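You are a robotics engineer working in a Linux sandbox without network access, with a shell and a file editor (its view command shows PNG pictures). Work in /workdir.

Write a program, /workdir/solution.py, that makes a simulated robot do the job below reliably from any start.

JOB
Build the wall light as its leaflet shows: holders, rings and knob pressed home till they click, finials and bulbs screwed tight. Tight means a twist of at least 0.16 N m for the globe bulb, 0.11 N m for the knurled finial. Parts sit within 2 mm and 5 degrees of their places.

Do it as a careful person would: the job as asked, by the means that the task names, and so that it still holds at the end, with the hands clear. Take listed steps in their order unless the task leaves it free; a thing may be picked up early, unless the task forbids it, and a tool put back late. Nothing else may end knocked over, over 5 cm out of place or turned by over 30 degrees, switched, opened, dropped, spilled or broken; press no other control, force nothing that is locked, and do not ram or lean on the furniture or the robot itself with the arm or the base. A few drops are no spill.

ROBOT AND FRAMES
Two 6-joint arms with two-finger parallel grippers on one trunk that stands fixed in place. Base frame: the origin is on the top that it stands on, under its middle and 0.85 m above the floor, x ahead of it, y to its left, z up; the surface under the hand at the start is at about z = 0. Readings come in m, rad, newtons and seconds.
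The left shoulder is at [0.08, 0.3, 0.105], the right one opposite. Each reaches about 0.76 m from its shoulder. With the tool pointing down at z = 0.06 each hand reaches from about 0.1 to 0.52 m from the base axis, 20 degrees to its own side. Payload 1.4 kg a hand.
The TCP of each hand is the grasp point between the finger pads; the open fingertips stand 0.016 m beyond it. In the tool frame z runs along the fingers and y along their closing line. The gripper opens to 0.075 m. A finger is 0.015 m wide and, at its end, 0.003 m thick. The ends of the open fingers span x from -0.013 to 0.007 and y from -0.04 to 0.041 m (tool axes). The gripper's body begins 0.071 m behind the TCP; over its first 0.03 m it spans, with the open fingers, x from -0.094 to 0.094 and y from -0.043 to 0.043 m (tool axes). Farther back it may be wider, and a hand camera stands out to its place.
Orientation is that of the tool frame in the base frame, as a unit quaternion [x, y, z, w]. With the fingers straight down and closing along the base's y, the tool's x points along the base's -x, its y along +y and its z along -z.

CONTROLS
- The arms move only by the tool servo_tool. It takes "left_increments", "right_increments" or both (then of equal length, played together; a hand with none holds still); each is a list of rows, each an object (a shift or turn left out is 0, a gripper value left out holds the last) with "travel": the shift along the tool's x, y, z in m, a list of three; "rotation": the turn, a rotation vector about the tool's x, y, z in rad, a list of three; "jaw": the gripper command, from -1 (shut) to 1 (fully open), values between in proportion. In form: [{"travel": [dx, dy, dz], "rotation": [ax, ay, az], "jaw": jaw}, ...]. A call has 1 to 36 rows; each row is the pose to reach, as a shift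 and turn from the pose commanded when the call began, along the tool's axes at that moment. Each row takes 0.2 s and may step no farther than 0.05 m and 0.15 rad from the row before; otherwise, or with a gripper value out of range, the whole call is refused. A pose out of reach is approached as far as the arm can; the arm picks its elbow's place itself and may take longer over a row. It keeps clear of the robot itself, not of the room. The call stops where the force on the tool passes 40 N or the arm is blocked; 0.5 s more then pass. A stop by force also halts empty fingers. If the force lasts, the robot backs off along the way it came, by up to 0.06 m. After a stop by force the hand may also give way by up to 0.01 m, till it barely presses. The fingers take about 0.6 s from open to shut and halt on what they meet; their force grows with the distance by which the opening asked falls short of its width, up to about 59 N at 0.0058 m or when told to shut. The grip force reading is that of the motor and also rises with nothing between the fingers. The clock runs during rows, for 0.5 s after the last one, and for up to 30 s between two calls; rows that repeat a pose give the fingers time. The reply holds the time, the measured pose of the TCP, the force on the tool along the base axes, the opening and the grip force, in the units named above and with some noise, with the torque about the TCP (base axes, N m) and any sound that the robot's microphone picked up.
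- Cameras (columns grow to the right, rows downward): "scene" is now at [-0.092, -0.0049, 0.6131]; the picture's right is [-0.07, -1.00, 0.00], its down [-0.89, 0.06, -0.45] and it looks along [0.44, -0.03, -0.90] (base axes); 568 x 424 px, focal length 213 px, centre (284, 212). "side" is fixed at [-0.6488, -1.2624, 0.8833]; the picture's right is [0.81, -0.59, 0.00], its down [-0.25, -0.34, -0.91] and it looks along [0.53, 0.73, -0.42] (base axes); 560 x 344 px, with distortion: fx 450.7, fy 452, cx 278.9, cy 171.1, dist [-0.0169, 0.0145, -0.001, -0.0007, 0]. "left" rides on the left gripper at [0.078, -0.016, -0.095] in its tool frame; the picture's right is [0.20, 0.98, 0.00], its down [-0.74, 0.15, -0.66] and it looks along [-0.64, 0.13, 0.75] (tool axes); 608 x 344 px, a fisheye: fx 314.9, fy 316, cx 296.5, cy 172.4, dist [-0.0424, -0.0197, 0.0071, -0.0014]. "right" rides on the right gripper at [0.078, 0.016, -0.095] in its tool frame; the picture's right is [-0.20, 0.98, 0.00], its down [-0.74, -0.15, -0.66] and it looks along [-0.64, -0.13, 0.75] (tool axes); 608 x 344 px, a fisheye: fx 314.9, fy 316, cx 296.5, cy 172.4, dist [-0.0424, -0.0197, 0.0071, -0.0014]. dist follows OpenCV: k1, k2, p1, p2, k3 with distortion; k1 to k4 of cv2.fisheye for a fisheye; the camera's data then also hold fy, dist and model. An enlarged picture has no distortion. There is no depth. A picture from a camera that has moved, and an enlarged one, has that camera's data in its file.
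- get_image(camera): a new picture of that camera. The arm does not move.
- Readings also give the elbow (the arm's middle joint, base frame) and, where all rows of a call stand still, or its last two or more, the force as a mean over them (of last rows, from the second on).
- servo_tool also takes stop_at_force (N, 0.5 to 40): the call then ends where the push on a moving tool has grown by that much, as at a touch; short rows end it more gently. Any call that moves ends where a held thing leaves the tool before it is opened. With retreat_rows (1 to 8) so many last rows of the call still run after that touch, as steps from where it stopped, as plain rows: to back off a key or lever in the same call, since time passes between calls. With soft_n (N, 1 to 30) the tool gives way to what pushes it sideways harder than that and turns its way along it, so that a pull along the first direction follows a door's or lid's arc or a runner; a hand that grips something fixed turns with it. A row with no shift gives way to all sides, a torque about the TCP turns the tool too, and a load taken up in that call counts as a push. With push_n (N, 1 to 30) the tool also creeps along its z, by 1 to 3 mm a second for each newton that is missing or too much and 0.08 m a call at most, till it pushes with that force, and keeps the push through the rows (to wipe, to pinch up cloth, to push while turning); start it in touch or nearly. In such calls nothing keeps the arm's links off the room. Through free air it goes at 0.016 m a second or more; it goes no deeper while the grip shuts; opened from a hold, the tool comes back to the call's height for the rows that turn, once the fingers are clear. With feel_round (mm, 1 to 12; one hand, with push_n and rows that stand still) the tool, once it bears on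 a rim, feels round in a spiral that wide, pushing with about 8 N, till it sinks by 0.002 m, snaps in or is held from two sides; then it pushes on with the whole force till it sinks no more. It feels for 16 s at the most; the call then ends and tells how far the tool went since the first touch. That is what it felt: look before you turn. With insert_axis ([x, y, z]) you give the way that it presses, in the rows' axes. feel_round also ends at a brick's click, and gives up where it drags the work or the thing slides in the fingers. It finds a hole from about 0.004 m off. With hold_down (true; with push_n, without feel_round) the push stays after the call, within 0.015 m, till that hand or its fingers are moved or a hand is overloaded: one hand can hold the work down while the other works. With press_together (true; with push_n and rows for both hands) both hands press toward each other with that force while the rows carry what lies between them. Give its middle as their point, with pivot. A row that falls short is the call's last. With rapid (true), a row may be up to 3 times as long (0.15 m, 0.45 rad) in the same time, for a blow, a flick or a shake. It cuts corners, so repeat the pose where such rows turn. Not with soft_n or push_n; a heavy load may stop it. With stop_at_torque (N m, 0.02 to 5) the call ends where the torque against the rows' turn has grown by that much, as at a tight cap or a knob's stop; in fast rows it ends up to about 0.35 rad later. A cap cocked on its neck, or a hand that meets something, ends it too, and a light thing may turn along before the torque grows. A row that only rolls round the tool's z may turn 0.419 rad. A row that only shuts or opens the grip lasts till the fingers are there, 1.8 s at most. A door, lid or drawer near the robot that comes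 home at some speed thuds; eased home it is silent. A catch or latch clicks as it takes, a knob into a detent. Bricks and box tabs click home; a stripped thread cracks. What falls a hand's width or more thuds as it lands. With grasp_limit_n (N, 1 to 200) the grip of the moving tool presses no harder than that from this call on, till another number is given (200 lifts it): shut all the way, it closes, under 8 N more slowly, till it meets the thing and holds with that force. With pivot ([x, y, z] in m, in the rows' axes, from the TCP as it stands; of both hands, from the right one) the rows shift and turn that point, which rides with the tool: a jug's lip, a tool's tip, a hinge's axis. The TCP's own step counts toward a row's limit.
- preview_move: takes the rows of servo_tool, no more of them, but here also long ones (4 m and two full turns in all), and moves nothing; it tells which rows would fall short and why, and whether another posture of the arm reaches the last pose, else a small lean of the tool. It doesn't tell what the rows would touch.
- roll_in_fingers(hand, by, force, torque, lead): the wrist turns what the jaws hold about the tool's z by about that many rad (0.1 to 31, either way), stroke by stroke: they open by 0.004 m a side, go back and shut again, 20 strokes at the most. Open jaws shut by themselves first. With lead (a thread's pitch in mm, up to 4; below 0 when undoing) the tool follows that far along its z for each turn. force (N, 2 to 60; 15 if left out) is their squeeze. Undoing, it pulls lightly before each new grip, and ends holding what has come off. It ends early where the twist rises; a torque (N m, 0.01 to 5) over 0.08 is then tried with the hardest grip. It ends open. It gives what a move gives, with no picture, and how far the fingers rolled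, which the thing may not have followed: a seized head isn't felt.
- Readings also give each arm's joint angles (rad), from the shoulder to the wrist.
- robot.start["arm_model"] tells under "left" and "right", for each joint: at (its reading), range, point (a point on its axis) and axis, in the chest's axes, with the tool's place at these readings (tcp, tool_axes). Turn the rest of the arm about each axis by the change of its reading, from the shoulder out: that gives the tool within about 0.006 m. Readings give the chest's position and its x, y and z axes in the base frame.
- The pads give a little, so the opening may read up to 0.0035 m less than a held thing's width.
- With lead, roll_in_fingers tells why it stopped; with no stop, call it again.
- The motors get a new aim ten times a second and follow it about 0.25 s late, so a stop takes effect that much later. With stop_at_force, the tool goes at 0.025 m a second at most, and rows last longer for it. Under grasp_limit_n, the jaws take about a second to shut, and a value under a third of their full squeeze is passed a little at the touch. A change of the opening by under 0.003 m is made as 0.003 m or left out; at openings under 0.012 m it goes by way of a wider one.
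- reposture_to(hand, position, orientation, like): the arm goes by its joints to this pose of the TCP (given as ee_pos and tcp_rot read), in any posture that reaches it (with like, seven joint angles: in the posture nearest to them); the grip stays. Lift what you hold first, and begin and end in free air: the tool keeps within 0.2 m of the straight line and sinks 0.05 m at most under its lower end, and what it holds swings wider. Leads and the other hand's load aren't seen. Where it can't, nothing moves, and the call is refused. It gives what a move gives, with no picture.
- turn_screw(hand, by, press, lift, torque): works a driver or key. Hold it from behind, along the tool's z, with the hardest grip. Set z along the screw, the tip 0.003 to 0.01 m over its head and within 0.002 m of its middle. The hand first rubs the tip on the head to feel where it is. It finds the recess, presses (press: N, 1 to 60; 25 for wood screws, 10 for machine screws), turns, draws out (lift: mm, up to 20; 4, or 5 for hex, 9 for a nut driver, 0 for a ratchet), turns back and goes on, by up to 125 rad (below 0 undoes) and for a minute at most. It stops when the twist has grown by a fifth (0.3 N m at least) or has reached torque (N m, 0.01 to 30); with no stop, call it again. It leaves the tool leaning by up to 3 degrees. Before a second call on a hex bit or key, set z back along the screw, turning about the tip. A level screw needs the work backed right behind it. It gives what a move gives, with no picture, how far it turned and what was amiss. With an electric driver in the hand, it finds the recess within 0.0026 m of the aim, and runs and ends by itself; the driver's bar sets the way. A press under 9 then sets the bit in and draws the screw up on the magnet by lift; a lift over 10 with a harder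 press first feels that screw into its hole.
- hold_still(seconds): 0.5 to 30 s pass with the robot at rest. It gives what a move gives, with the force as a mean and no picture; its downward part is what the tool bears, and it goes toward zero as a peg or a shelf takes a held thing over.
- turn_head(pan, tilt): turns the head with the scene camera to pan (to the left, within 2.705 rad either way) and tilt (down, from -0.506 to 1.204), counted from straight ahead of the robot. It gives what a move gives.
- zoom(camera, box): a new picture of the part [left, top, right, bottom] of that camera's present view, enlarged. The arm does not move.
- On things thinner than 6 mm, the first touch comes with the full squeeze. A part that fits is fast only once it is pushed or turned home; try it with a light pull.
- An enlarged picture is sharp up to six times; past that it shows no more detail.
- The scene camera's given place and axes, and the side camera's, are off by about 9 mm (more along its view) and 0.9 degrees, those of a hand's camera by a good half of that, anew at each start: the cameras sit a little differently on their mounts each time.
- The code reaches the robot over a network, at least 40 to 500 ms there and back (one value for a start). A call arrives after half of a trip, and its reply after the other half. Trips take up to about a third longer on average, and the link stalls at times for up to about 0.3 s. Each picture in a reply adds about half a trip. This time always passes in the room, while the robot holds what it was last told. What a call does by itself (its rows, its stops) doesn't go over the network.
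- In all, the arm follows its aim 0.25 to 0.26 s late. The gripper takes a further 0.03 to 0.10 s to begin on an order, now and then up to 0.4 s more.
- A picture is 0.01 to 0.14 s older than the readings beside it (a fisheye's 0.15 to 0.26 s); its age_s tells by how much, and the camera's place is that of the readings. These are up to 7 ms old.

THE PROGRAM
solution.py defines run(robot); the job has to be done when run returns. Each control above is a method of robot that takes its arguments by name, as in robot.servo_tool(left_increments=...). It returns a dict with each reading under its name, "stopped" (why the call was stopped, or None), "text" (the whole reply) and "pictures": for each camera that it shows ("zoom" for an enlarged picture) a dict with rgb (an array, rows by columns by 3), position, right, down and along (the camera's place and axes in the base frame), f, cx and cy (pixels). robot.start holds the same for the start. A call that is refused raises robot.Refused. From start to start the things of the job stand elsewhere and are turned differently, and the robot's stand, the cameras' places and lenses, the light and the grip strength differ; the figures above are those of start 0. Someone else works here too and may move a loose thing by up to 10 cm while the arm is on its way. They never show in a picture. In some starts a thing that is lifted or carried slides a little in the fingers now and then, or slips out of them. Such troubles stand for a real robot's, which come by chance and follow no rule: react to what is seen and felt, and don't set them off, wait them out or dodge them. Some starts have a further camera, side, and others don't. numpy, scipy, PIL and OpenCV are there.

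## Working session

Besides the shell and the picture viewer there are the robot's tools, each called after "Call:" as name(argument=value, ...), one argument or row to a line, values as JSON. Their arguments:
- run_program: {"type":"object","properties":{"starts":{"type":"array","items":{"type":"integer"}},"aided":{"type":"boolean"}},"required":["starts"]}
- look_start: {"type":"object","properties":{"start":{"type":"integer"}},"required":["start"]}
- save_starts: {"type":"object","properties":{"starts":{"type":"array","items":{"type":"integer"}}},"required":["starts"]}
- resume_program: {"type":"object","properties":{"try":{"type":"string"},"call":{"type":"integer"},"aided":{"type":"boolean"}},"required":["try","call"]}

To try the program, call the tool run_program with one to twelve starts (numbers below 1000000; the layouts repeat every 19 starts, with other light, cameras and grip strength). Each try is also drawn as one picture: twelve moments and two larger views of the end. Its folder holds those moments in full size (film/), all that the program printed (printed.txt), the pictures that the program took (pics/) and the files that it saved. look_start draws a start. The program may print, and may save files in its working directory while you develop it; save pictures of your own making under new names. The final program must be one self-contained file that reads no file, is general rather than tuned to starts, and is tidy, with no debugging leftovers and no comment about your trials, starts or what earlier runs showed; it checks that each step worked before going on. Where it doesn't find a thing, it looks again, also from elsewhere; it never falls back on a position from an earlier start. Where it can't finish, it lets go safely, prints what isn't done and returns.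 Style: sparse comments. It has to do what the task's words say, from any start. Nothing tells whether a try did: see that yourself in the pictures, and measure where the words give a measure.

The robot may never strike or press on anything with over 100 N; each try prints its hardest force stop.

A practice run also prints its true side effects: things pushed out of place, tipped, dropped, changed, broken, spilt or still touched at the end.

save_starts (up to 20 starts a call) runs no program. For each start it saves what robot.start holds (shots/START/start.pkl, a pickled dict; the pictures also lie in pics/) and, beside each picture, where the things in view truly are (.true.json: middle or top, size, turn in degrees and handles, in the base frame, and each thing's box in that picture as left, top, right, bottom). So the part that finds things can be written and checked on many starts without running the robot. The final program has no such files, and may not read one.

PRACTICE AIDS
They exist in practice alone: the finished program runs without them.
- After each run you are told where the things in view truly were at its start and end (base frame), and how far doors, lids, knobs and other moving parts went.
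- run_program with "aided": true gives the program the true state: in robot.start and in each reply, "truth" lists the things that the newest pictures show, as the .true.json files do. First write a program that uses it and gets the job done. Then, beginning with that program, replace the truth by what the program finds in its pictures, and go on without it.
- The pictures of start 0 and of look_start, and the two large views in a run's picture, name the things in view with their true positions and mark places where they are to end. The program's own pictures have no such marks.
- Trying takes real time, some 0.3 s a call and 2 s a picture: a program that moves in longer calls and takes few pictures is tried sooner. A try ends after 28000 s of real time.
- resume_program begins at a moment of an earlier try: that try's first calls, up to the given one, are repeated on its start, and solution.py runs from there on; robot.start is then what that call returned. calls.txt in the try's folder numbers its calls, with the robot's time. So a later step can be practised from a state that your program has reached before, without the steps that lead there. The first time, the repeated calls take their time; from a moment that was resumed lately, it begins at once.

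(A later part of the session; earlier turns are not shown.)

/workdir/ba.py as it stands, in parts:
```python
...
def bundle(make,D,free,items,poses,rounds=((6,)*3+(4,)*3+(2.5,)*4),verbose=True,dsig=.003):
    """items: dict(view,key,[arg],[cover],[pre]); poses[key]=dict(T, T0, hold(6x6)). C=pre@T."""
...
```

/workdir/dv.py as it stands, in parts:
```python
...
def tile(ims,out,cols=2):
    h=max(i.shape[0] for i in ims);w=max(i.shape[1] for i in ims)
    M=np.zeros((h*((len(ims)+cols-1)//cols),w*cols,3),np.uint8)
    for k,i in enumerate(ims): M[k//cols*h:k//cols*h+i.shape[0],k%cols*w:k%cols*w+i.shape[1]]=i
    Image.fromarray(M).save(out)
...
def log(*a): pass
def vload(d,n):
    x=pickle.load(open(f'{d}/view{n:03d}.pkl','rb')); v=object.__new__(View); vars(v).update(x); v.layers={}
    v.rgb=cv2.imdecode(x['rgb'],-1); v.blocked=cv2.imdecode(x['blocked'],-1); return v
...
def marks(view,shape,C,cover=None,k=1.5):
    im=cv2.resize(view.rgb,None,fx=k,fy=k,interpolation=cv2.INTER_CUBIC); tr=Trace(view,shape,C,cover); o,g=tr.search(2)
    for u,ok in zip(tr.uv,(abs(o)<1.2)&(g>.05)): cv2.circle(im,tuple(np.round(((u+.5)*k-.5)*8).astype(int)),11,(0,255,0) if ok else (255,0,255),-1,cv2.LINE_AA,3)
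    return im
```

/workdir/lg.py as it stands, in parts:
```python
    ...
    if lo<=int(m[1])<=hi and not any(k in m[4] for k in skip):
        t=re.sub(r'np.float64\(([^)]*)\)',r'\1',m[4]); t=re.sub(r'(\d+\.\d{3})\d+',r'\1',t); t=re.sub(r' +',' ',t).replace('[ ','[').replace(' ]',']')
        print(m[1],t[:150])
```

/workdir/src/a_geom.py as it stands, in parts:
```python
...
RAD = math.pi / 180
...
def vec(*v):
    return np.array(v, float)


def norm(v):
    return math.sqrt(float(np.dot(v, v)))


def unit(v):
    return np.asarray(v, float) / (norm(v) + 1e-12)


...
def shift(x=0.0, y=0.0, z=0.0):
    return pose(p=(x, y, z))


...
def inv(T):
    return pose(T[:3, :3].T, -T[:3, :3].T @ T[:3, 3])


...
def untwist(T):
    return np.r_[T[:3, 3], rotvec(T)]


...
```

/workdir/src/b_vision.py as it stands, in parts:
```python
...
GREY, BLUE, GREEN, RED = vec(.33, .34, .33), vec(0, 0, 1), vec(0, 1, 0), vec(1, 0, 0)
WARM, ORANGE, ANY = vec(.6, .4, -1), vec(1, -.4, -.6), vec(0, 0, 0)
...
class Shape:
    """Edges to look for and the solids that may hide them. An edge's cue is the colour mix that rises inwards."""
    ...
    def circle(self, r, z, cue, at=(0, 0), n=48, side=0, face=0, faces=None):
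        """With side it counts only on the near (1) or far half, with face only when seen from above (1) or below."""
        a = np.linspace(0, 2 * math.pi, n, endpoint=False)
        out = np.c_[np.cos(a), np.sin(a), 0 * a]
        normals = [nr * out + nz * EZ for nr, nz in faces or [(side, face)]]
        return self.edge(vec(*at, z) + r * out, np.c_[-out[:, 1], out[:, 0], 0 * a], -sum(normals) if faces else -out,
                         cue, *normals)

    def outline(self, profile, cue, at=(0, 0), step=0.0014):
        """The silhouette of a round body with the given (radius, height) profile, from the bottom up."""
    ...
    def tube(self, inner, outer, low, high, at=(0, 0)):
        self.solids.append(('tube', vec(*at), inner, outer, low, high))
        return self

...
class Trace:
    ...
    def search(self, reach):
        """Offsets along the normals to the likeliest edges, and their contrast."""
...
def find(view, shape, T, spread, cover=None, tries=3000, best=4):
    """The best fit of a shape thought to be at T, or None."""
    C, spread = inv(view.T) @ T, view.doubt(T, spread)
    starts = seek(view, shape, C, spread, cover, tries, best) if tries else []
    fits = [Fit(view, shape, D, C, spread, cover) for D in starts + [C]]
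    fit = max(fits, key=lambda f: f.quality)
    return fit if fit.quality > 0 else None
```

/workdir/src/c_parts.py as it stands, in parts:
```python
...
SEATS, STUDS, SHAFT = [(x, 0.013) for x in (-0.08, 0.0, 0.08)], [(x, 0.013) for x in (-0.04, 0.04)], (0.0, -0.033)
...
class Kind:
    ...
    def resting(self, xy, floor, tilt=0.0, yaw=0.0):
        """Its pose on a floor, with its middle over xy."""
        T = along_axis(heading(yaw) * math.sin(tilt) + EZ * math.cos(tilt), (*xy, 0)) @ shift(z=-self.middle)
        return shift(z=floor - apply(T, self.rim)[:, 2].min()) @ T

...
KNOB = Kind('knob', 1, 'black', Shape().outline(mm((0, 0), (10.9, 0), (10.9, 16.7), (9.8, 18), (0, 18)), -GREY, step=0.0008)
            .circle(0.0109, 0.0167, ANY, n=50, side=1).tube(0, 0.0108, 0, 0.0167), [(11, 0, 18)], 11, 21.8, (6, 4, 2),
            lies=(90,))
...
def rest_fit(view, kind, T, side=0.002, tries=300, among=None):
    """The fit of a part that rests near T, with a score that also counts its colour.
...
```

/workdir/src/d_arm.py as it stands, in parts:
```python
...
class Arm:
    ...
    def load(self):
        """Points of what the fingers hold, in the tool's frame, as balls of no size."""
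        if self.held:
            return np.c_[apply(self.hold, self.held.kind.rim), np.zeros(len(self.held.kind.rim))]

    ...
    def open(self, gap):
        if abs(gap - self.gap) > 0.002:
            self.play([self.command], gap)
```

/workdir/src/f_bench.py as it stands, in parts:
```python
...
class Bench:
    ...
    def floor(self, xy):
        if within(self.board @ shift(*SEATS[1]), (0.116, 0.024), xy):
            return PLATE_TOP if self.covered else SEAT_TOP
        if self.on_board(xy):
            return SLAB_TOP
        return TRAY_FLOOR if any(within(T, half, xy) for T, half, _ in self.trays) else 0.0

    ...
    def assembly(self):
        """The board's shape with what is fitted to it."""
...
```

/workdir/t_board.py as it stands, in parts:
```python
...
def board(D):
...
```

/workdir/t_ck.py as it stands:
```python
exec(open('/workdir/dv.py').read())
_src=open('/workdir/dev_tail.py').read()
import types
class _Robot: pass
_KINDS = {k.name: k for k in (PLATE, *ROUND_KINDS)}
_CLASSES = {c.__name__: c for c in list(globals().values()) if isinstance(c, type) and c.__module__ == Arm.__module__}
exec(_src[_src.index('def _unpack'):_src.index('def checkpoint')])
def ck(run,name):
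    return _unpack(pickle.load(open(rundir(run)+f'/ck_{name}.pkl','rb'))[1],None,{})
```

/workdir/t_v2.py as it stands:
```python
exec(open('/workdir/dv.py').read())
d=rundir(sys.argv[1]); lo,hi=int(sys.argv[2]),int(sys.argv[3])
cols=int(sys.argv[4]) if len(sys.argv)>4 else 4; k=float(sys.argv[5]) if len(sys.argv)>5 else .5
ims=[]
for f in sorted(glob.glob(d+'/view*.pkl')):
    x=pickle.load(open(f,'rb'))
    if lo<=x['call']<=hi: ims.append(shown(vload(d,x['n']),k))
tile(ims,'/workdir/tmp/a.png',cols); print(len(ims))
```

View /workdir/tmp/a.png

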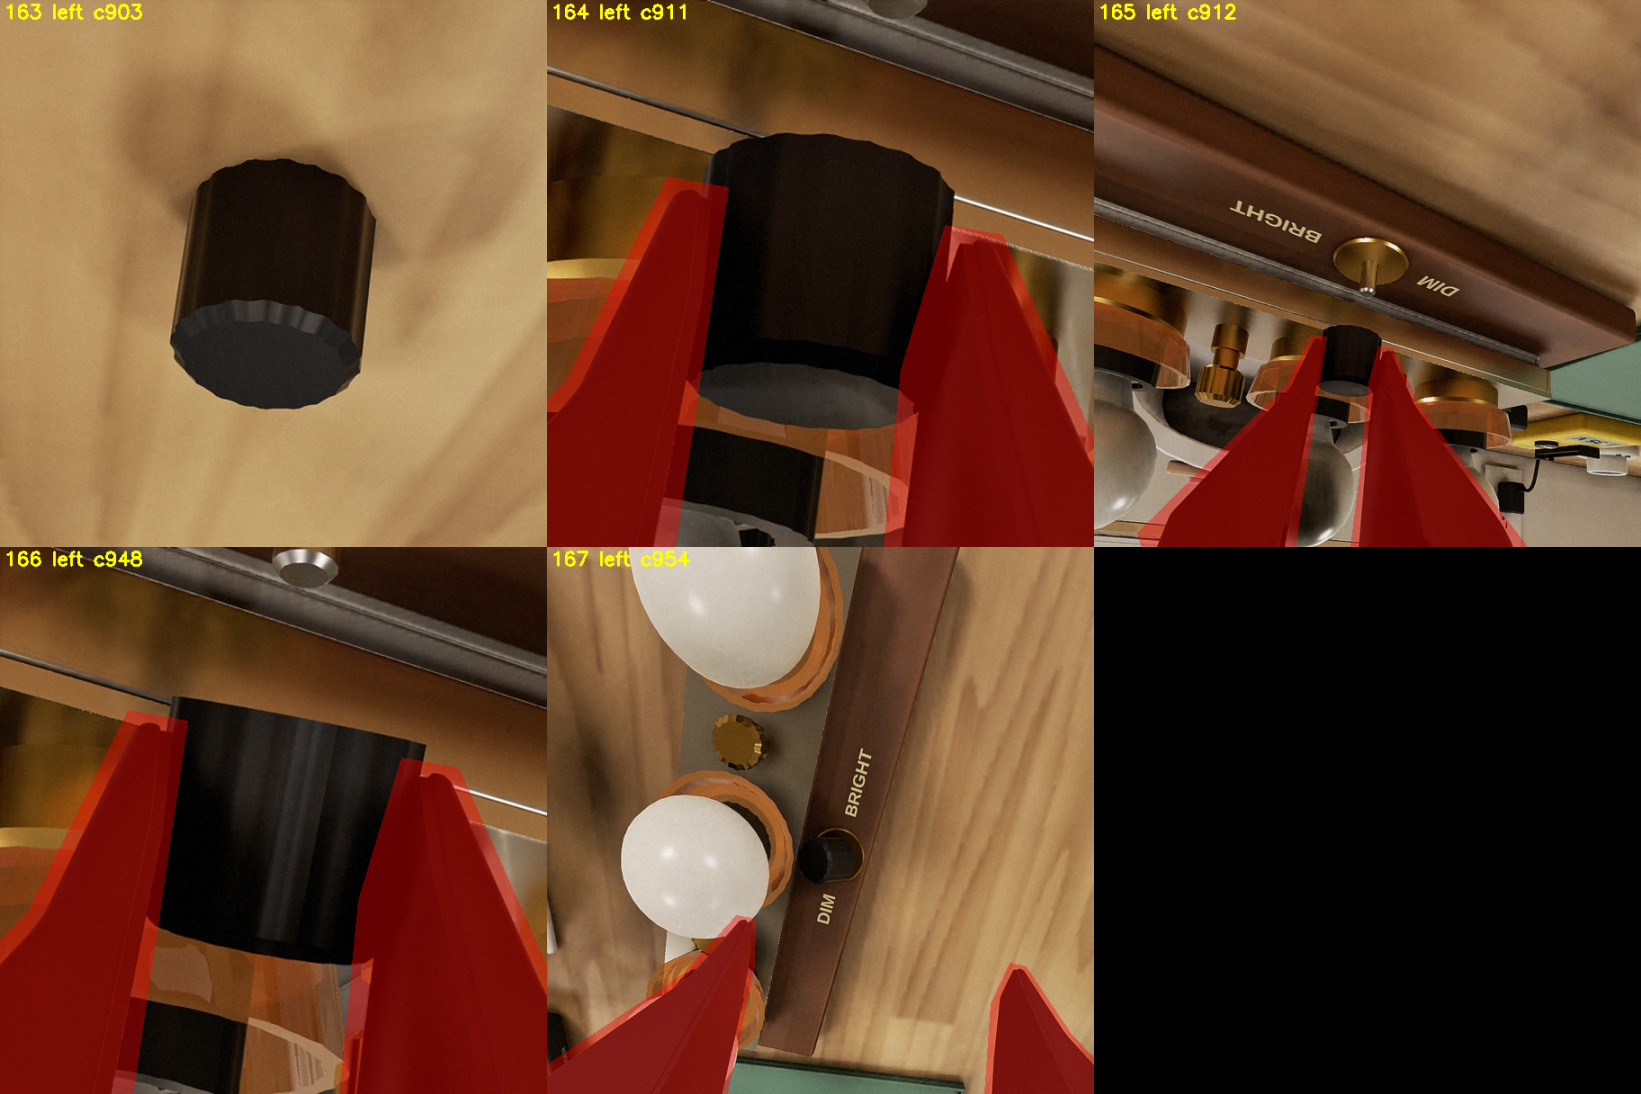

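```bash
cd /workdir && for d in runs/042_* runs/037_*; do echo "== ${d: -2}"; awk '/checkpoint bulb2/{f=1} f' $d/log.txt | sed 's/np.float64//g; s/  */ /g' | cut -d' ' -f2,5- | grep -v "checkpoint\|release\|left:\|end\|\* \|at part\|press\|place\|DONE" | cut -c1-130 | head -7; done | head -170
```

```text
== 70
2583.4 knob left direct cost 0.63 [142.68 632.9 7.54] lean 0 0.00 0.038 0.63 0.038 [288.88 237.54 31.5 ] 0.001
2593.4 knob [(0.91)] [-1.03 -2.53 2.25] [0. 0. 1.] True
2599.4 part None [0.11 0.64 0.6 ] [0.8 0.7 1. ]
2601.3 0.021 29.0 [-0.24 0.6 -0.23]
2607.3 knob
2610.5 knob 0.93 [-0.34 0.06 -0.61 -2.54 7.52 0.01] 0.97 [-0.39 0.09 -0.61 0.66 26.48 0. ]
2613.8 knob
== 71
957 plan knob left direct cost 0.62 [ 64.31 629.36 10.29] lean 0 0.00 0.038 0.62 0.038 [325.46 222.85 31.5 ] 0.001
959 refind knob [(0.86)] [-0.09 0.06 1.4 ] [0. 0. 1.] True
963 gripped 0.0208 26.3 [-0.09 -0.09 -0.87]
966 held knob
968 held knob 0.95 [ 0.15 0.09 -0.44 2.52 7.43 0.01] 0.99 [ 0.23 0.07 -0.61 2.86 22.39 0.01]
970 held knob
971 board 0.48 281 [-0.07 0.28 0.77 3.36 1.73 -1.29]
== 72
903 plan knob left direct cost 1.36 [169.07 326.04 8.71] lean 0 0.64 0.038 0.58 0.038 [299.69 23.55 31.5 ] 0.001
906 plan knob left direct cost 1.41 [169.07 326.04 8.71] lean 0 0.68 0.038 0.58 0.038 [299.69 23.55 31.5 ] 0.001
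907 plan knob left direct cost 1.52 [169.07 326.04 8.71] lean -6 0.67 0.038 0.59 0.038 [299.69 23.55 31.5 ] 0.001
908 plan knob left direct cost 1.60 [169.07 326.04 8.71] lean -12 0.79 0.038 0.45 0.038 [299.69 23.55 31.5 ] 0.001
911 refind knob [(0.95)] [ 0.35 -0.14 1.92] [-0. 0. 1.] True
917 gripped 0.0209 26.4 [ 0.39 -0.78 0.02]
920 held knob 0.99 [-0.94 0.01 -1.53 3.38 -0.28 0.71] 0.99 [-0.82 -0.03 -1.71 3.71 -1.62 0.78]
== 73
845 plan knob left direct cost 2.91 [232.49 683.26 14.02] lean -24 0.27 0.038 1.92 0.026 [315.52 304.72 31.5 ] 0.001
849 refind knob [(0.77), (0.78)] [ 0.93 -2.72 1.84] [ 0. -0. 1.] True
854 gripped 0.0207 26.5 [ 1.01 1.1 -0.76]
857 held knob 0.63 [ 0.81 0.26 -0.36 1.69 -2.24 0.75] 0.79 [ -0.29 0.36 0.55 1.41 -70.42 0.63]
858 board 0.61 435 [-1. 1.52 1.27 3.28 -1.35 4.05]
862 probe [-0.36 -0.04 15.58] [-1.29 1.44 8.77] 12.0 [-3.4 -1.7 10.1]
863 wiggle [ 5. -1.5] [6.78 2.94 9.68] [-0.7 -3. 6.6]
== 74
== 75
950 plan knob left direct cost 0.67 [226.12 635.61 14.79] lean 0 0.01 0.038 0.66 0.038 [272.02 346.3 31.5 ] 0.001
952 refind knob [(0.93)] [ 0.23 -0.64 -0.51] [0. 0. 1.] True
959 gripped 0.021 27.5 [-0.56 -0.64 -2.6 ]
962 held knob
964 held knob 0.99 [-1.79 -0.1 -1.48 -1.59 14.66 0.01] 1.00 [-1.81 -0.07 -1.45 -1.6 22.95 0. ]
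966 held knob
967 board 0.47 283 [ 0.92 -1.35 1.14 -0.13 1.38 0.97]
== 76
985 plan knob left direct cost 0.81 [161.44 189.44 8.89] lean -18 0.12 0.038 0.38 0.032 [315.63 -12.89 31.5 ] 0.001
990 refind knob [(0.82)] [-0.79 1.05 1.26] [-0. -0. 1.] True
995 gripped 0.0209 29.4 [-0.24 -0.13 -1.08]
998 held knob 0.58 [ 0.19 0.17 -1.33 1.92 -1.48 0.63] 0.63 [ 2.6 0.06 -3.99 -0.06 72.77 -0.01]
999 board 0.66 344 [ 2.29 -0.81 0.75 4.76 2.4 -3.03]
2240.7 [ 0.28 -0.76 14.83] [-0.69 1.06 -0.32] 12.0 [-0.2 -0.2 3.5]
2244.1 6 [ 0.31 1.26 -1.56] [ 0.1 -1.4 7.1] 0.0209
== 77
2213.8 knob left direct cost 1.49 [239.99 728.21 7.1 ] lean 6 0.33 0.038 1.05 0.038 [309.75 242.46 31.5 ] 0.001
2222.2 knob [(0.71), (0.71)] [ 0.94 -0.04 -2.25] [ 0. -0. 1.] True
2227.0 part None [ 0.4 0.26 -0.2 ] [0.9 4.8 1.4]
2228.8 0.021 26.2 [ 0.09 -0.34 -2.58]
2236.9 knob
2239.8 knob 0.89 [ 1.5 0.06 -5.13 2.53 12.68 -0.25] 0.98 [ 1.74 -0.04 -5.48 1.04 25.61 -0.11]
2243.1 knob
== 78
2341.0 knob left direct cost 2.02 [118.18 327.83 9.04] lean -24 1.20 0.028 0.26 0.038 [250.08 81.15 31.5 ] 0.001
2341.0 preview_move None ["left hand would fall short: row 18, 19, 20 (row 18: the arm would meet the robot's body; short by 0.03 
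2341.0 knob left direct cost 2.56 [118.18 327.83 9.04] lean -36 1.38 0.038 0.40 0.038 [250.08 81.15 31.5 ] 0.001
2341.0 preview_move None ["left hand would fall short: row 13, 14, 15 (row 13: the arm would meet the robot's body; short by 0.015
2341.0 knob left direct cost 2.71 [118.18 327.83 9.04] lean -36 1.53 0.028 0.40 0.038 [250.08 81.15 31.5 ] 0.001
2341.0 preview_move None ["left hand would fall short: row 18, 19, 20 (row 18: the arm would meet the robot's body; short by 0.019
2341.0 knob left direct cost 2.48 [118.18 327.83 9.04] lean -30 1.49 0.038 0.32 0.038 [250.08 81.15 31.5 ] -0.002
== 79
2678.1 knob left direct cost 0.59 [129.69 637.05 7.73] lean 0 0.00 0.038 0.59 0.038 [285.02 265.42 31.5 ] 0.001
2686.3 knob [(0.83)] [-0.72 -1.32 2.67] [0. 0. 1.] True
2693.7 part None [-0.05 0.38 0.43] [1. 2.2 2. ]
2695.6 0.0211 27.6 [-0.29 -0.79 -1.48]
2704.1 knob
2707.8 knob 0.99 [-0.47 0.08 -2.11 1.04 1.37 0. ] 0.97 [-0.2 0.03 -2.42 1.55 5.43 0. ]
2711.7 knob
== 80
2375.5 knob left direct cost 0.72 [180.89 689.07 7.22] lean 0 0.12 0.038 0.60 0.038 [314.3 326.65 31.5 ] 0.001
2384.5 knob [(0.77), (0.78), (0.77)] [-0.28 -0.46 1.75] [0. 0. 1.] True
2390.1 part None [-0.58 -0.59 -1.85] [1.9 3.3 0.2]
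2394.2 knob left direct cost 1.06 [180.61 688.61 8.97] lean 0 0.16 0.038 0.60 0.038 [314.3 326.65 31.5 ] 0.001
2402.9 knob [(0.79), (0.8)] [-0.92 0.67 -1.16] [0. 0. 1.] True
2410.5 part None [-0.47 -1.39 -0.52] [ 0.5 -3.1 0.4]
2414.7 knob left direct cost 1.33 [179.69 689.28 7.81] lean 0 0.14 0.038 0.60 0.038 [314.3 326.65 31.5 ] 0.001
== 81
899 plan knob left direct cost 2.16 [113.84 612.54 9.94] lean 36 0.30 0.038 0.94 0.038 [311.19 199.4 31.5 ] 0.001
903 refind knob [(0.7), (0.8)] [-0.29 -1.59 2.1 ] [0. 0. 1.] True
907 gripped 0.0207 28.7 [-0.87 0.49 -1.44]
911 held knob 0.80 [ 0.36 -0.45 -2.84 -1.87 -15.47 1.34] 0.85 [ 1.15 -0.78 -4.1 2.65 4.6 -1.91]
912 board 0.71 689 [-2.12 -0.97 0.88 -4.3 1.93 2.85]
917 probe [ 0.48 0.42 15.2 ] [ 4.09 -0.66 11.1 ] 12.0 [-0.8 1.7 8.5]
922 probe [ 0.84 -0.28 15.41] [ 3.6 -0.95 9.98] 12.0 [-0.4 0.5 8.2]
== 58
2558.8 knob left cost 3.18 [228.65 740.53 9.18] lean 42 0.83 0.038 0.39 0.038 [140. 585.77 9. ] 0.001
2571.3 knob [(0.78), (0.79)] [-0.4 -1.37 0.42] [ 0. -0. 1.] True
2580.2 part None [-0.64 -1.05 -0.52] [0. 0.7 2.1]
2583.2 0.021 31.0 [ 0.58 0.35 -0.74]
2588.2 knob 0.79 [ 2.16 -0.5 -3.23 -3.14 -21.61 2.83] 0.82 [ 1.89 -0.4 -2.85 -3.89 -32.08 3.51]
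2591.2 knob 0.79 [ 0.06 0. -0.1 -1.16 -3.88 1.02] 0.84 [ 1.05 -0.38 -1.52 0.64 19.62 -0.54]
2597.1 down [1.13 4.05 2.94] [-1.1 0.9 2.8]
== 59
== 60
2266.1 knob left direct cost 0.59 [144.65 654.02 7.95] lean 0 0.00 0.038 0.59 0.038 [299.72 283.94 31.5 ] 0.001
2273.2 knob [(0.93)] [ 0.2 -0.94 3.07] [0. 0. 1.] True
2281.9 part None [ 0.03 -1.15 -0.3 ] [0.7 1.9 1.6]
2284.7 0.021 28.1 [ 0.01 -0.02 -1.2 ]
2292.9 knob
2292.9 0.52 344 [-0.28 0.4 0.34 8.45 -1.57 1.75]
2302.3 [-0.57 0.56 14.26] [-0.55 -0.41 1.59] 12.000000000000004 [1.9 0.6 1.4]
== 61
2237.4 knob left direct cost 0.72 [166.19 692.67 8.97] lean 0 0.12 0.038 0.60 0.038 [301.49 330.49 31.5 ] 0.001
2244.7 knob [(0.7), (0.75)] [-0.16 -0.51 -0.39] [0. 0. 1.] True
2249.5 part None [-0.29 -1.73 -1.99] [-1.3 -0.9 1.1]
2253.0 0.021 30.7 [-0.46 -1.61 -1.89]
2258.6 knob
2258.6 0.55 292 [-0.13 0.3 0.95 5.09 1.71 -0.48]
2265.9 [ 0.01 -0.02 14.85] [-0.36 1.19 0.5 ] 12.000000000000004 [-0.7 -1.8 1.6]
== 62
2555.7 knob left direct cost 2.55 [100.55 620.43 10.38] lean 42 0.40 0.038 1.12 0.032 [297.23 207.73 31.5 ] 0.001
2578.1 knob [(0.81)] [ 0.09 -0.23 2.04] [0. 0. 1.] True
2583.8 part None [ 0. -0.3 -0.38] [-1. 0.1 1.8]
2585.6 0.0208 29.0 [ 0.25 -0.51 -1.76]
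2593.9 knob 0.49 [-1.1 -0.12 0.38 1.21 -2.78 -1.1 ] 0.64 [-5.37 0.86 8.92 2.38 68.6 -2.24]
2600.2 knob 0.60 [-0.32 0.05 0.61 4.15 -1.34 -4.31] 0.60 [-0.65 0.12 1.14 4.81 -6.55 -4.97]
2600.2 0.62 594 [ 1.09 -1.69 1.06 0.62 1.02 -2.46]
== 63
2618.4 knob left direct cost 0.62 [150.84 467.39 8.03] lean 0 0.01 0.038 0.61 0.038 [288.49 265.43 31.5 ] 0.001
2628.9 knob [(0.95)] [ 0.12 -0.64 1.91] [0. 0. 1.] True
2634.2 part None [ 0.15 -1.08 -0.43] [-3. -0.7 0.3]
2636.8 0.0209 30.6 [-0.14 0.86 0.3 ]
2645.2 knob
2645.2 0.5 262 [-0.39 1.16 0.72 7.21 -1.39 0.63]
2654.3 [-0.17 -0.01 14.48] [-0.27 -1.52 1.51] 12.000000000000004 [ 0.8 -0.4 4.4]
== 64
2448.0 knob left direct cost 0.80 [176.08 705.87 7.98] lean 0 0.11 0.032 0.68 0.038 [295.3 321.03 31.5 ] 0.001
2456.7 knob [(0.89)] [-1.57 -2.32 1.42] [-0. 0. 1.] True
2466.4 part None [-0.28 0.88 0.7 ] [0.3 0.5 1.3]
2468.2 0.0212 29.0 [-0.65 -0.36 -1.41]
2474.3 knob 0.02 [ -9.62 -0.07 -6.34 0.05 -11.92 -0. ]
2474.3 0.46 281 [ 1.18 -0.79 0.6 -2.89 0.58 -10.4 ]
2481.3 [ 0.15 0.01 15.36] [-0.41 0.31 1.01] 12.000000000000004 [ 0.6 -1. 2.5]
== 65
== 66
== 67
916 plan knob left direct cost 2.70 [233.88 519.4 14.2 ] lean -24 0.18 0.038 1.80 0.026 [290.59 290.98 31.5 ] 0.001
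918 refind knob [(0.73), (0.72)] [-0.45 -1.5 -0.84] [-0. 0. 1.] True
924 gripped 0.0209 27.8 [-0.96 -0.8 -2.16]
927 held knob 0.74 [-0.3 0.07 -2.08 9.27 1.75 4.07] 0.78 [ 0.27 0.11 -2.88 3.03 8.29 1.34]
930 set down [-0.02 -0.44 -1.55] [-0.6 0.8 1.7]
932 plan knob left direct cost 3.09 [259.95 531.74 14. ] lean -36 0.43 0.038 1.74 0.026 [290.59 290.98 31.5 ] 0.001
934 refind knob [(0.92)] [-0.6 0.28 -0.27] [-0. 0. 1.] True
== 68
== 69
2388.6 knob left direct cost 0.56 [152.1 492.94 8.89] lean 0 0.01 0.038 0.55 0.038 [325.34 267.9 31.5 ] 0.001
2396.1 knob [(0.9)] [-0.26 -1.48 1.92] [0. 0. 1.] True
2400.7 part None [-0.65 -0.25 0.15] [0.8 0.9 2.9]
2402.4 0.0212 26.6 [-0.79 -0.41 -0.45]
2410.2 knob
2410.2 0.58 368 [1.37 0.19 0.42 6.63 0.78 6.33]
2416.8 [-0.19 0.23 16.28] [-0.29 0.16 1.52] 12.000000000000004 [-0.4 0. 3.4]
```

```bash
cd /workdir && python3 t_v2.py 42:81 1049 1145 5 0.55
```

```text
13
```

View /workdir/tmp/a.png

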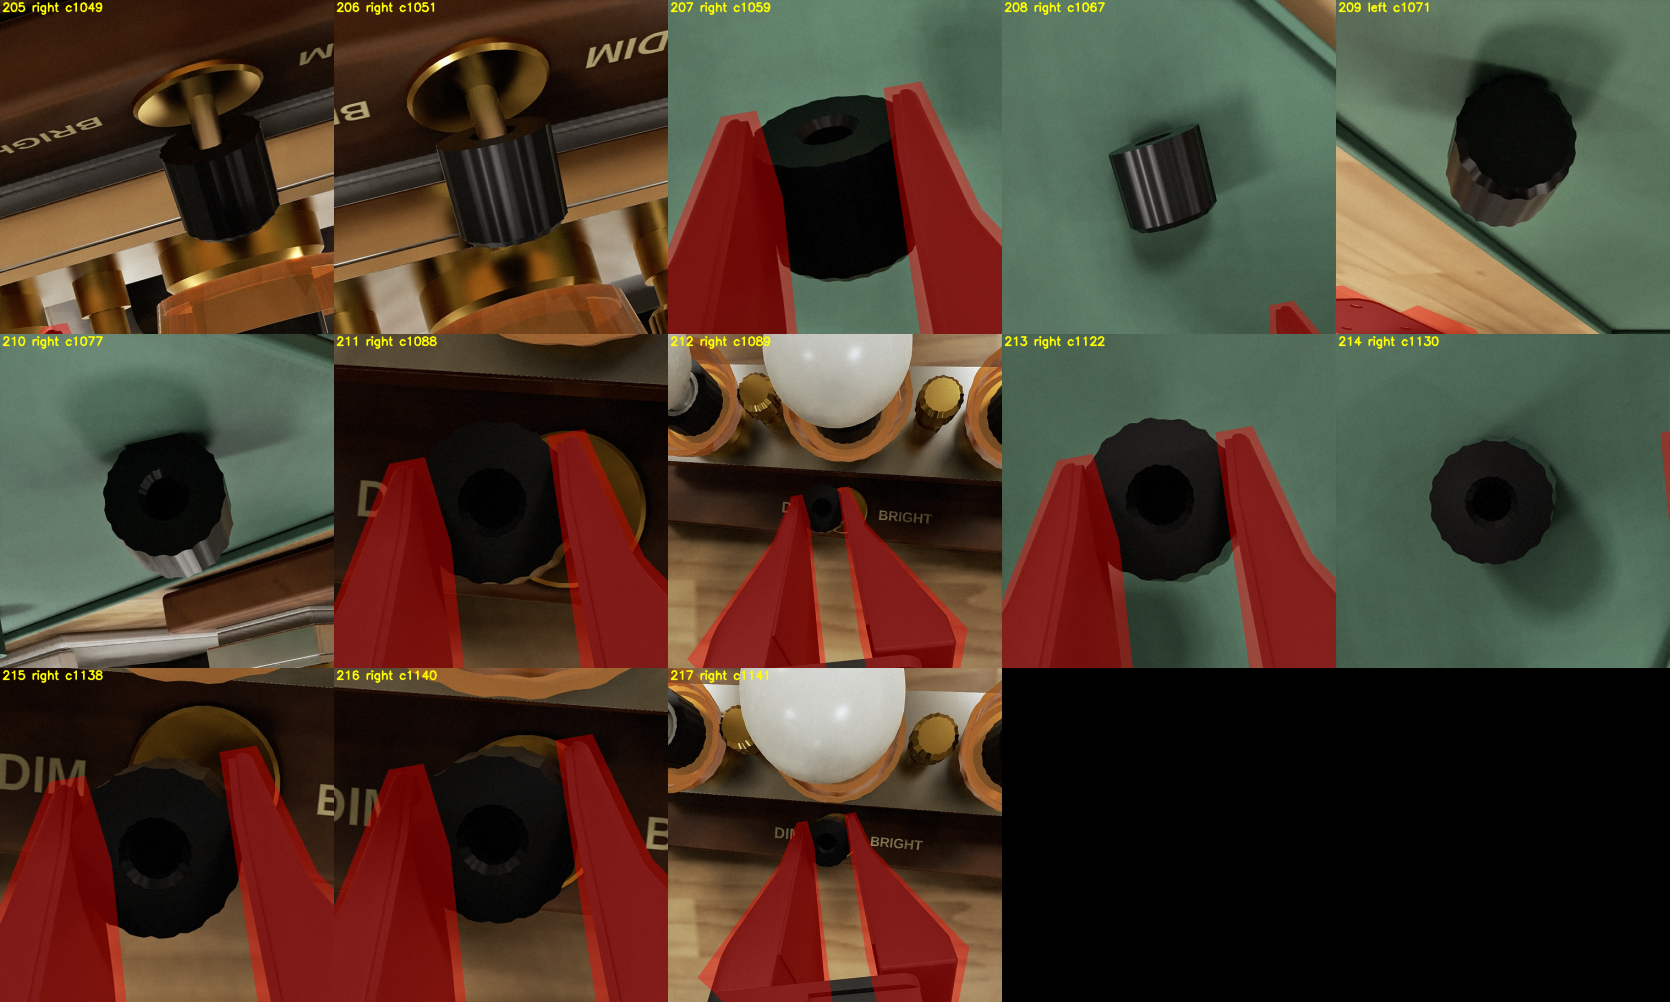

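```bash
cd /workdir && cat ba.py | head -40; cat t_hold2.py | head -50
```

```text
exec(open('dv.py').read())
def bundle(make,D,free,items,poses,rounds=((6,)*3+(4,)*3+(2.5,)*4),verbose=True,dsig=.003):
    """items: dict(view,key,[arg],[cover],[pre]); poses[key]=dict(T, T0, hold(6x6)). C=pre@T."""
    from scipy.spatial import cKDTree
    D=dict(D); D0=dict(D); keys=list(poses); n=len(free); N=n+6*len(keys)
    for reach in rounds:
        H=np.zeros((N,N)); b=np.zeros(N); qs=[]; cache={}
        H[:n,:n]+=np.eye(n)/dsig**2; b[:n]+=np.array([D0[k]-D[k] for k in free])/dsig**2
        for it in items:
            a=it.get('arg',())
            if a not in cache: cache[a]=(make(D,*a),[make({**D,k:D[k]+2e-6},*a) for k in free])
            base,pert=cache[a]
            v=it['view']; C=it['C']=it.get('pre',np.eye(4))@poses[it['key']]['T']; tr=Trace(v,base,C,it.get('cover'))
            if len(tr.points)<10: continue
            o,g=tr.search(reach); J=tr.slopes(C); eye=inv(C)[:3,3]; K=[]
            for s in pert:
                sol=s.solids; s.solids=[]; pts=s.edges(eye)[0]; s.solids=sol
                dist,j=cKDTree(pts).query(tr.points); dp=(pts[j]-tr.points)/2e-6; dp[dist>2e-5]=0
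                K.append((J[:,:3]*dp).sum(1))
            A=np.c_[np.array(K).reshape(n,len(o)).T,J]; k=keys.index(it['key']); idx=np.r_[:n,n+6*k:n+6*k+6]
            w=np.clip((g-.03)/.1,0,1)/(1+(o/(.35*reach))**2)**2*0.3
            H[np.ix_(idx,idx)]+=A.T@(A*w[:,None]); b[idx]+=A.T@(w*o)
            it['q']=np.mean((abs(o)<1.2)&(g>.05)); qs.append(it['q'])
        for k,key in enumerate(keys):
            p=poses[key]; s=slice(n+6*k,n+6*k+6); hold=p.get('hold',np.diag([1e2]*3+[1]*3)); H[s,s]+=hold
            if 'T0' in p: b[s]-=hold@untwist(inv(p['T0'])@p['T'])
        d=np.linalg.solve(H,b)
        for k,x in zip(free,d): D[k]+=x
        for k,key in enumerate(keys): poses[key]['T']=poses[key]['T']@twist(d[n+6*k:n+6*k+6])
    sd=dict(zip(free,np.sqrt(np.diag(np.linalg.inv(H)))))
    if verbose: print('q %.2f'%np.mean(qs),' '.join('%s=%.2f%s'%(k,D[k]*1000,'(%.2f)'%(sd[k]*1e3) if k in sd else '') for k in D))
    return D
exec(open('/workdir/t_ck.py').read())
import re
prof=mm((0,0),(11.2,0),(12.5,1.3),(12.5,49.4),(11.7,51),(0,51))
A=Shape().outline(prof,BLUE).circle(.00875,.05,-BLUE,n=36,face=1).tube(0,.0125,.0013,.047)
B=Shape().outline(prof,ANY).circle(.00875,.05,-BLUE,n=48,face=1).circle(.0098,.051,ANY,n=36,face=1).circle(.0117,.051,ANY,n=48,face=1).tube(0,.0125,.0013,.047)
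Cc=Shape().outline(prof,ANY).circle(.00875,.05,-BLUE,n=48,face=1).circle(.0117,.051,ANY,n=48,face=1).tube(0,.0125,.0013,.047)
R=collections.defaultdict(list)
for (d,call),n,G in pickle.load(open('/workdir/tmp/hold.pkl','rb')):
    v=vload('/workdir/runs/'+d,n); v.cov*=0
    C=inv(v.eye)@inv(G); about=adjoint(G@pose(p=apply(inv(G),EZ*HOLDER.grip)))
    for name,s in (('old',HOLDER.shape),('A',A),('B',B),('C',Cc)):
        for doubt,tilt in ((1,.008),(1,.03),(4,.1)):
            f=find(v,s,v.T@C,about*vec(.0012*doubt,.0005,.001*doubt,.008,tilt,.008),tries=1500*doubt)
            R[name,doubt,tilt].append(np.r_[f.quality*100,np.linalg.solve(about,untwist(inv(C)@f.C))*1e3])
np.set_printoptions(precision=1)
for k,E in R.items(): E=np.array(E); print(k,E.mean(0)[:6],E.std(0)[:6],E[:,0].min().round(),abs(E[:,5]).max().round())
```

```bash
cd /workdir && cat > t_k4.py <<'E'
exec(open('/workdir/t_ck.py').read()); exec(open('ba.py').read().split('\n',1)[1])
import re
items=[];poses={}; ims=[]
def make(D): return Shape().outline(np.array([(0,0),(D['r0'],0),(D['r'],1e-4),(D['r'],D['h1']),(D['r2'],D['h']),(0,D['h'])]),-GREY,step=.0008).circle(D['r'],D['h1'],ANY,n=50,side=1).tube(0,.0105,0,.0167)
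def make(D):
    s=Shape().outline(np.array([(0,0),(D['r0'],0),(D['r0'],D['h1']),(D['r2'],D['h']),(0,D['h'])]),-GREY,step=.0008).circle(D['r0'],D['h1'],ANY,n=50,side=1).tube(0,.0105,0,.0167)
    s.turned=[(np.array([(D['r'],0),(D['r'],.0167)]),-GREY,vec(0,0,0),.0008)]
    return s
for run in sorted(glob.glob('runs/042_*')+glob.glob('runs/037_*')):
    if not os.path.exists(run+'/ck_knob0.pkl'): continue
    job=ck(run,'bulb2'); b=job.bench; lines=open(run+'/log.txt').read().splitlines()
    views={pickle.load(open(f,'rb'))['call']:int(f[-7:-4]) for f in glob.glob(run+'/view*.pkl')}
    call=[int(l.split()[0]) for l in lines if ' place ' in l][-1]; v=vload(run,views[call])
    kT=b.board@shift(*SHAFT,.0222)
    bf=find(v,b.assembly(),b.board,np.diag(vec(2,2,.5,2,2,8)*1e-3),[(KNOB.shape,inv(v.T)@kT)],2000); v.cov=v.cov*0
    f=find(v,KNOB.shape,bf.T@shift(*SHAFT,.0222),np.diag((5e-4,5e-4,.002,.01,.01,1e-4)),[(b.assembly(),bf.C)],1000)
    eye=inv(f.C)[:3,3]
    print(run[-2:],'place bq %.2f q %.2f'%(bf.quality,f.quality),(untwist(inv(bf.T@shift(*SHAFT,.0222))@f.T)*1e3).round(1),'elev %.0f dist %.0f'%(math.asin(unit(eye)[2])/RAD,norm(eye)*1e3))
    items.append(dict(view=v,key=run+'p',cover=[(b.assembly(),bf.C)])); poses[run+'p']=dict(T=f.C,T0=bf.C@shift(*SHAFT,.0222),hold=np.diag(vec(3e-4,3e-4,5e-4,.01,.01,.001)**-2))
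    c=None
    for l in lines:
        if ' plan knob' in l: c=np.array([float(x) for x in re.search(r'\[([^\]]*)\]',l).group(1).split()])/1e3
        if 'refind knob' in l and int(l.split()[0]) in views:
            v=vload(run,views[int(l.split()[0])]); fl=b.floor(c[:2]); f=rest_fit(v,KNOB,KNOB.resting(c[:2],fl),.003,1500)
            if f and f.quality>.6:
                eye=inv(f.C)[:3,3]; print('    table q %.2f z %.1f elev %.0f dist %.0f'%(f.quality,(f.T[2,3]-fl)*1e3,math.asin(unit(eye)[2])/RAD,norm(eye)*1e3))
                key=run+l[:5]; items.append(dict(view=v,key=key)); poses[key]=dict(T=f.C,T0=inv(v.T)@shift(z=fl-f.T[2,3])@f.T,hold=np.diag(vec(.01,.01,.0015,.006,.006,.001)**-2))
D=bundle(make,dict(r=.0109,r0=.0109,h1=.0167,r2=.0098,h=.018),['r','r0','h1','r2','h'],items,poses)
tile([marks(it['view'],make(D),it['C'],k=.8) for it in items if not it['key'].endswith('p')][:8],'tmp/a.png',4)
E
timeout 550 python3 t_k4.py
```

```text
58 place bq 0.70 q 0.89 [-0.1 -0.5 -0.  -0.4 -2.6  0. ] elev 78 dist 208
    table q 0.78 z 0.6 elev 28 dist 153
    table q 0.90 z 0.4 elev 61 dist 171
60 place bq 0.63 q 0.86 [-0.1 -0.6 -1.5  0.6 -3.9 -0. ] elev 78 dist 209
    table q 0.94 z 2.1 elev 61 dist 176
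61 place bq 0.71 q 0.74 [ 0.1 -0.3  0.   0.7  0.5 -0. ] elev 79 dist 207
    table q 0.71 z -1.1 elev 64 dist 173
63 place bq 0.75 q 0.81 [-0.1 -0.4 -0.1  2.5 -1.8 -0. ] elev 79 dist 208
    table q 0.95 z 1.1 elev 63 dist 163
64 place bq 0.60 q 0.72 [ 0.1 -0.8 -1.6  2.5 -0.3 -0. ] elev 78 dist 208
    table q 0.81 z 1.0 elev 62 dist 175
67 place bq 0.59 q 0.76 [ 0.5  0.1 -1.4  3.6 -7.2 -0. ] elev 85 dist 178
    table q 0.73 z -0.6 elev 81 dist 191
    table q 0.92 z -0.3 elev 86 dist 186
69 place bq 0.65 q 0.86 [-0.1 -0.2  0.3  1.6 -4.1 -0. ] elev 78 dist 210
    table q 0.91 z 1.9 elev 61 dist 166
70 place bq 0.66 q 0.76 [ 0.4 -0.3 -0.5  3.4  2.   0. ] elev 78 dist 209
    table q 0.91 z 0.9 elev 62 dist 168
71 place bq 0.69 q 0.73 [ 0.1 -0.4  0.1 -0.1  0.5 -0. ] elev 78 dist 209
    table q 0.87 z 2.6 elev 62 dist 168
72 place bq 0.42 q 0.70 [-0.3 -0.3  1.1  2.2  2.5  0. ] elev 69 dist 163
    table q 0.95 z 1.7 elev 71 dist 172
73 place bq 0.58 q 0.46 [ 0.5 -0.6 -0.5 -3.4  2.  -0. ] elev 81 dist 178
    table q 0.78 z 1.9 elev 77 dist 190
75 place bq 0.63 q 0.70 [ 0.1 -0.6 -0.6  2.2 -1.9  0. ] elev 78 dist 210
    table q 0.91 z 0.3 elev 62 dist 169
76 place bq 0.50 q 0.48 [ 0.  -0.2 -0.8 -1.6  2.7 -0. ] elev 76 dist 159
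    table q 0.80 z 1.2 elev 77 dist 171
77 place bq 0.55 q 0.76 [-0.3 -0.6 -1.5  2.2 -1.2  0. ] elev 78 dist 212
    table q 0.70 z -2.2 elev 57 dist 175
78 place bq 0.60 q 0.83 [ 0.2 -0.7 -1.3  0.4 -3.3 -0. ] elev 79 dist 213Traceback (most recent call last):
  File "/workdir/t_k4.py", line 22, in <module>
    if ' plan knob' in l: c=np.array([float(x) for x in re.search(r'\[([^\]]*)\]',l).group(1).split()])/1e3
                                      ~~~~~^^^
ValueError: could not convert string to float: 'array([118.18,'
```

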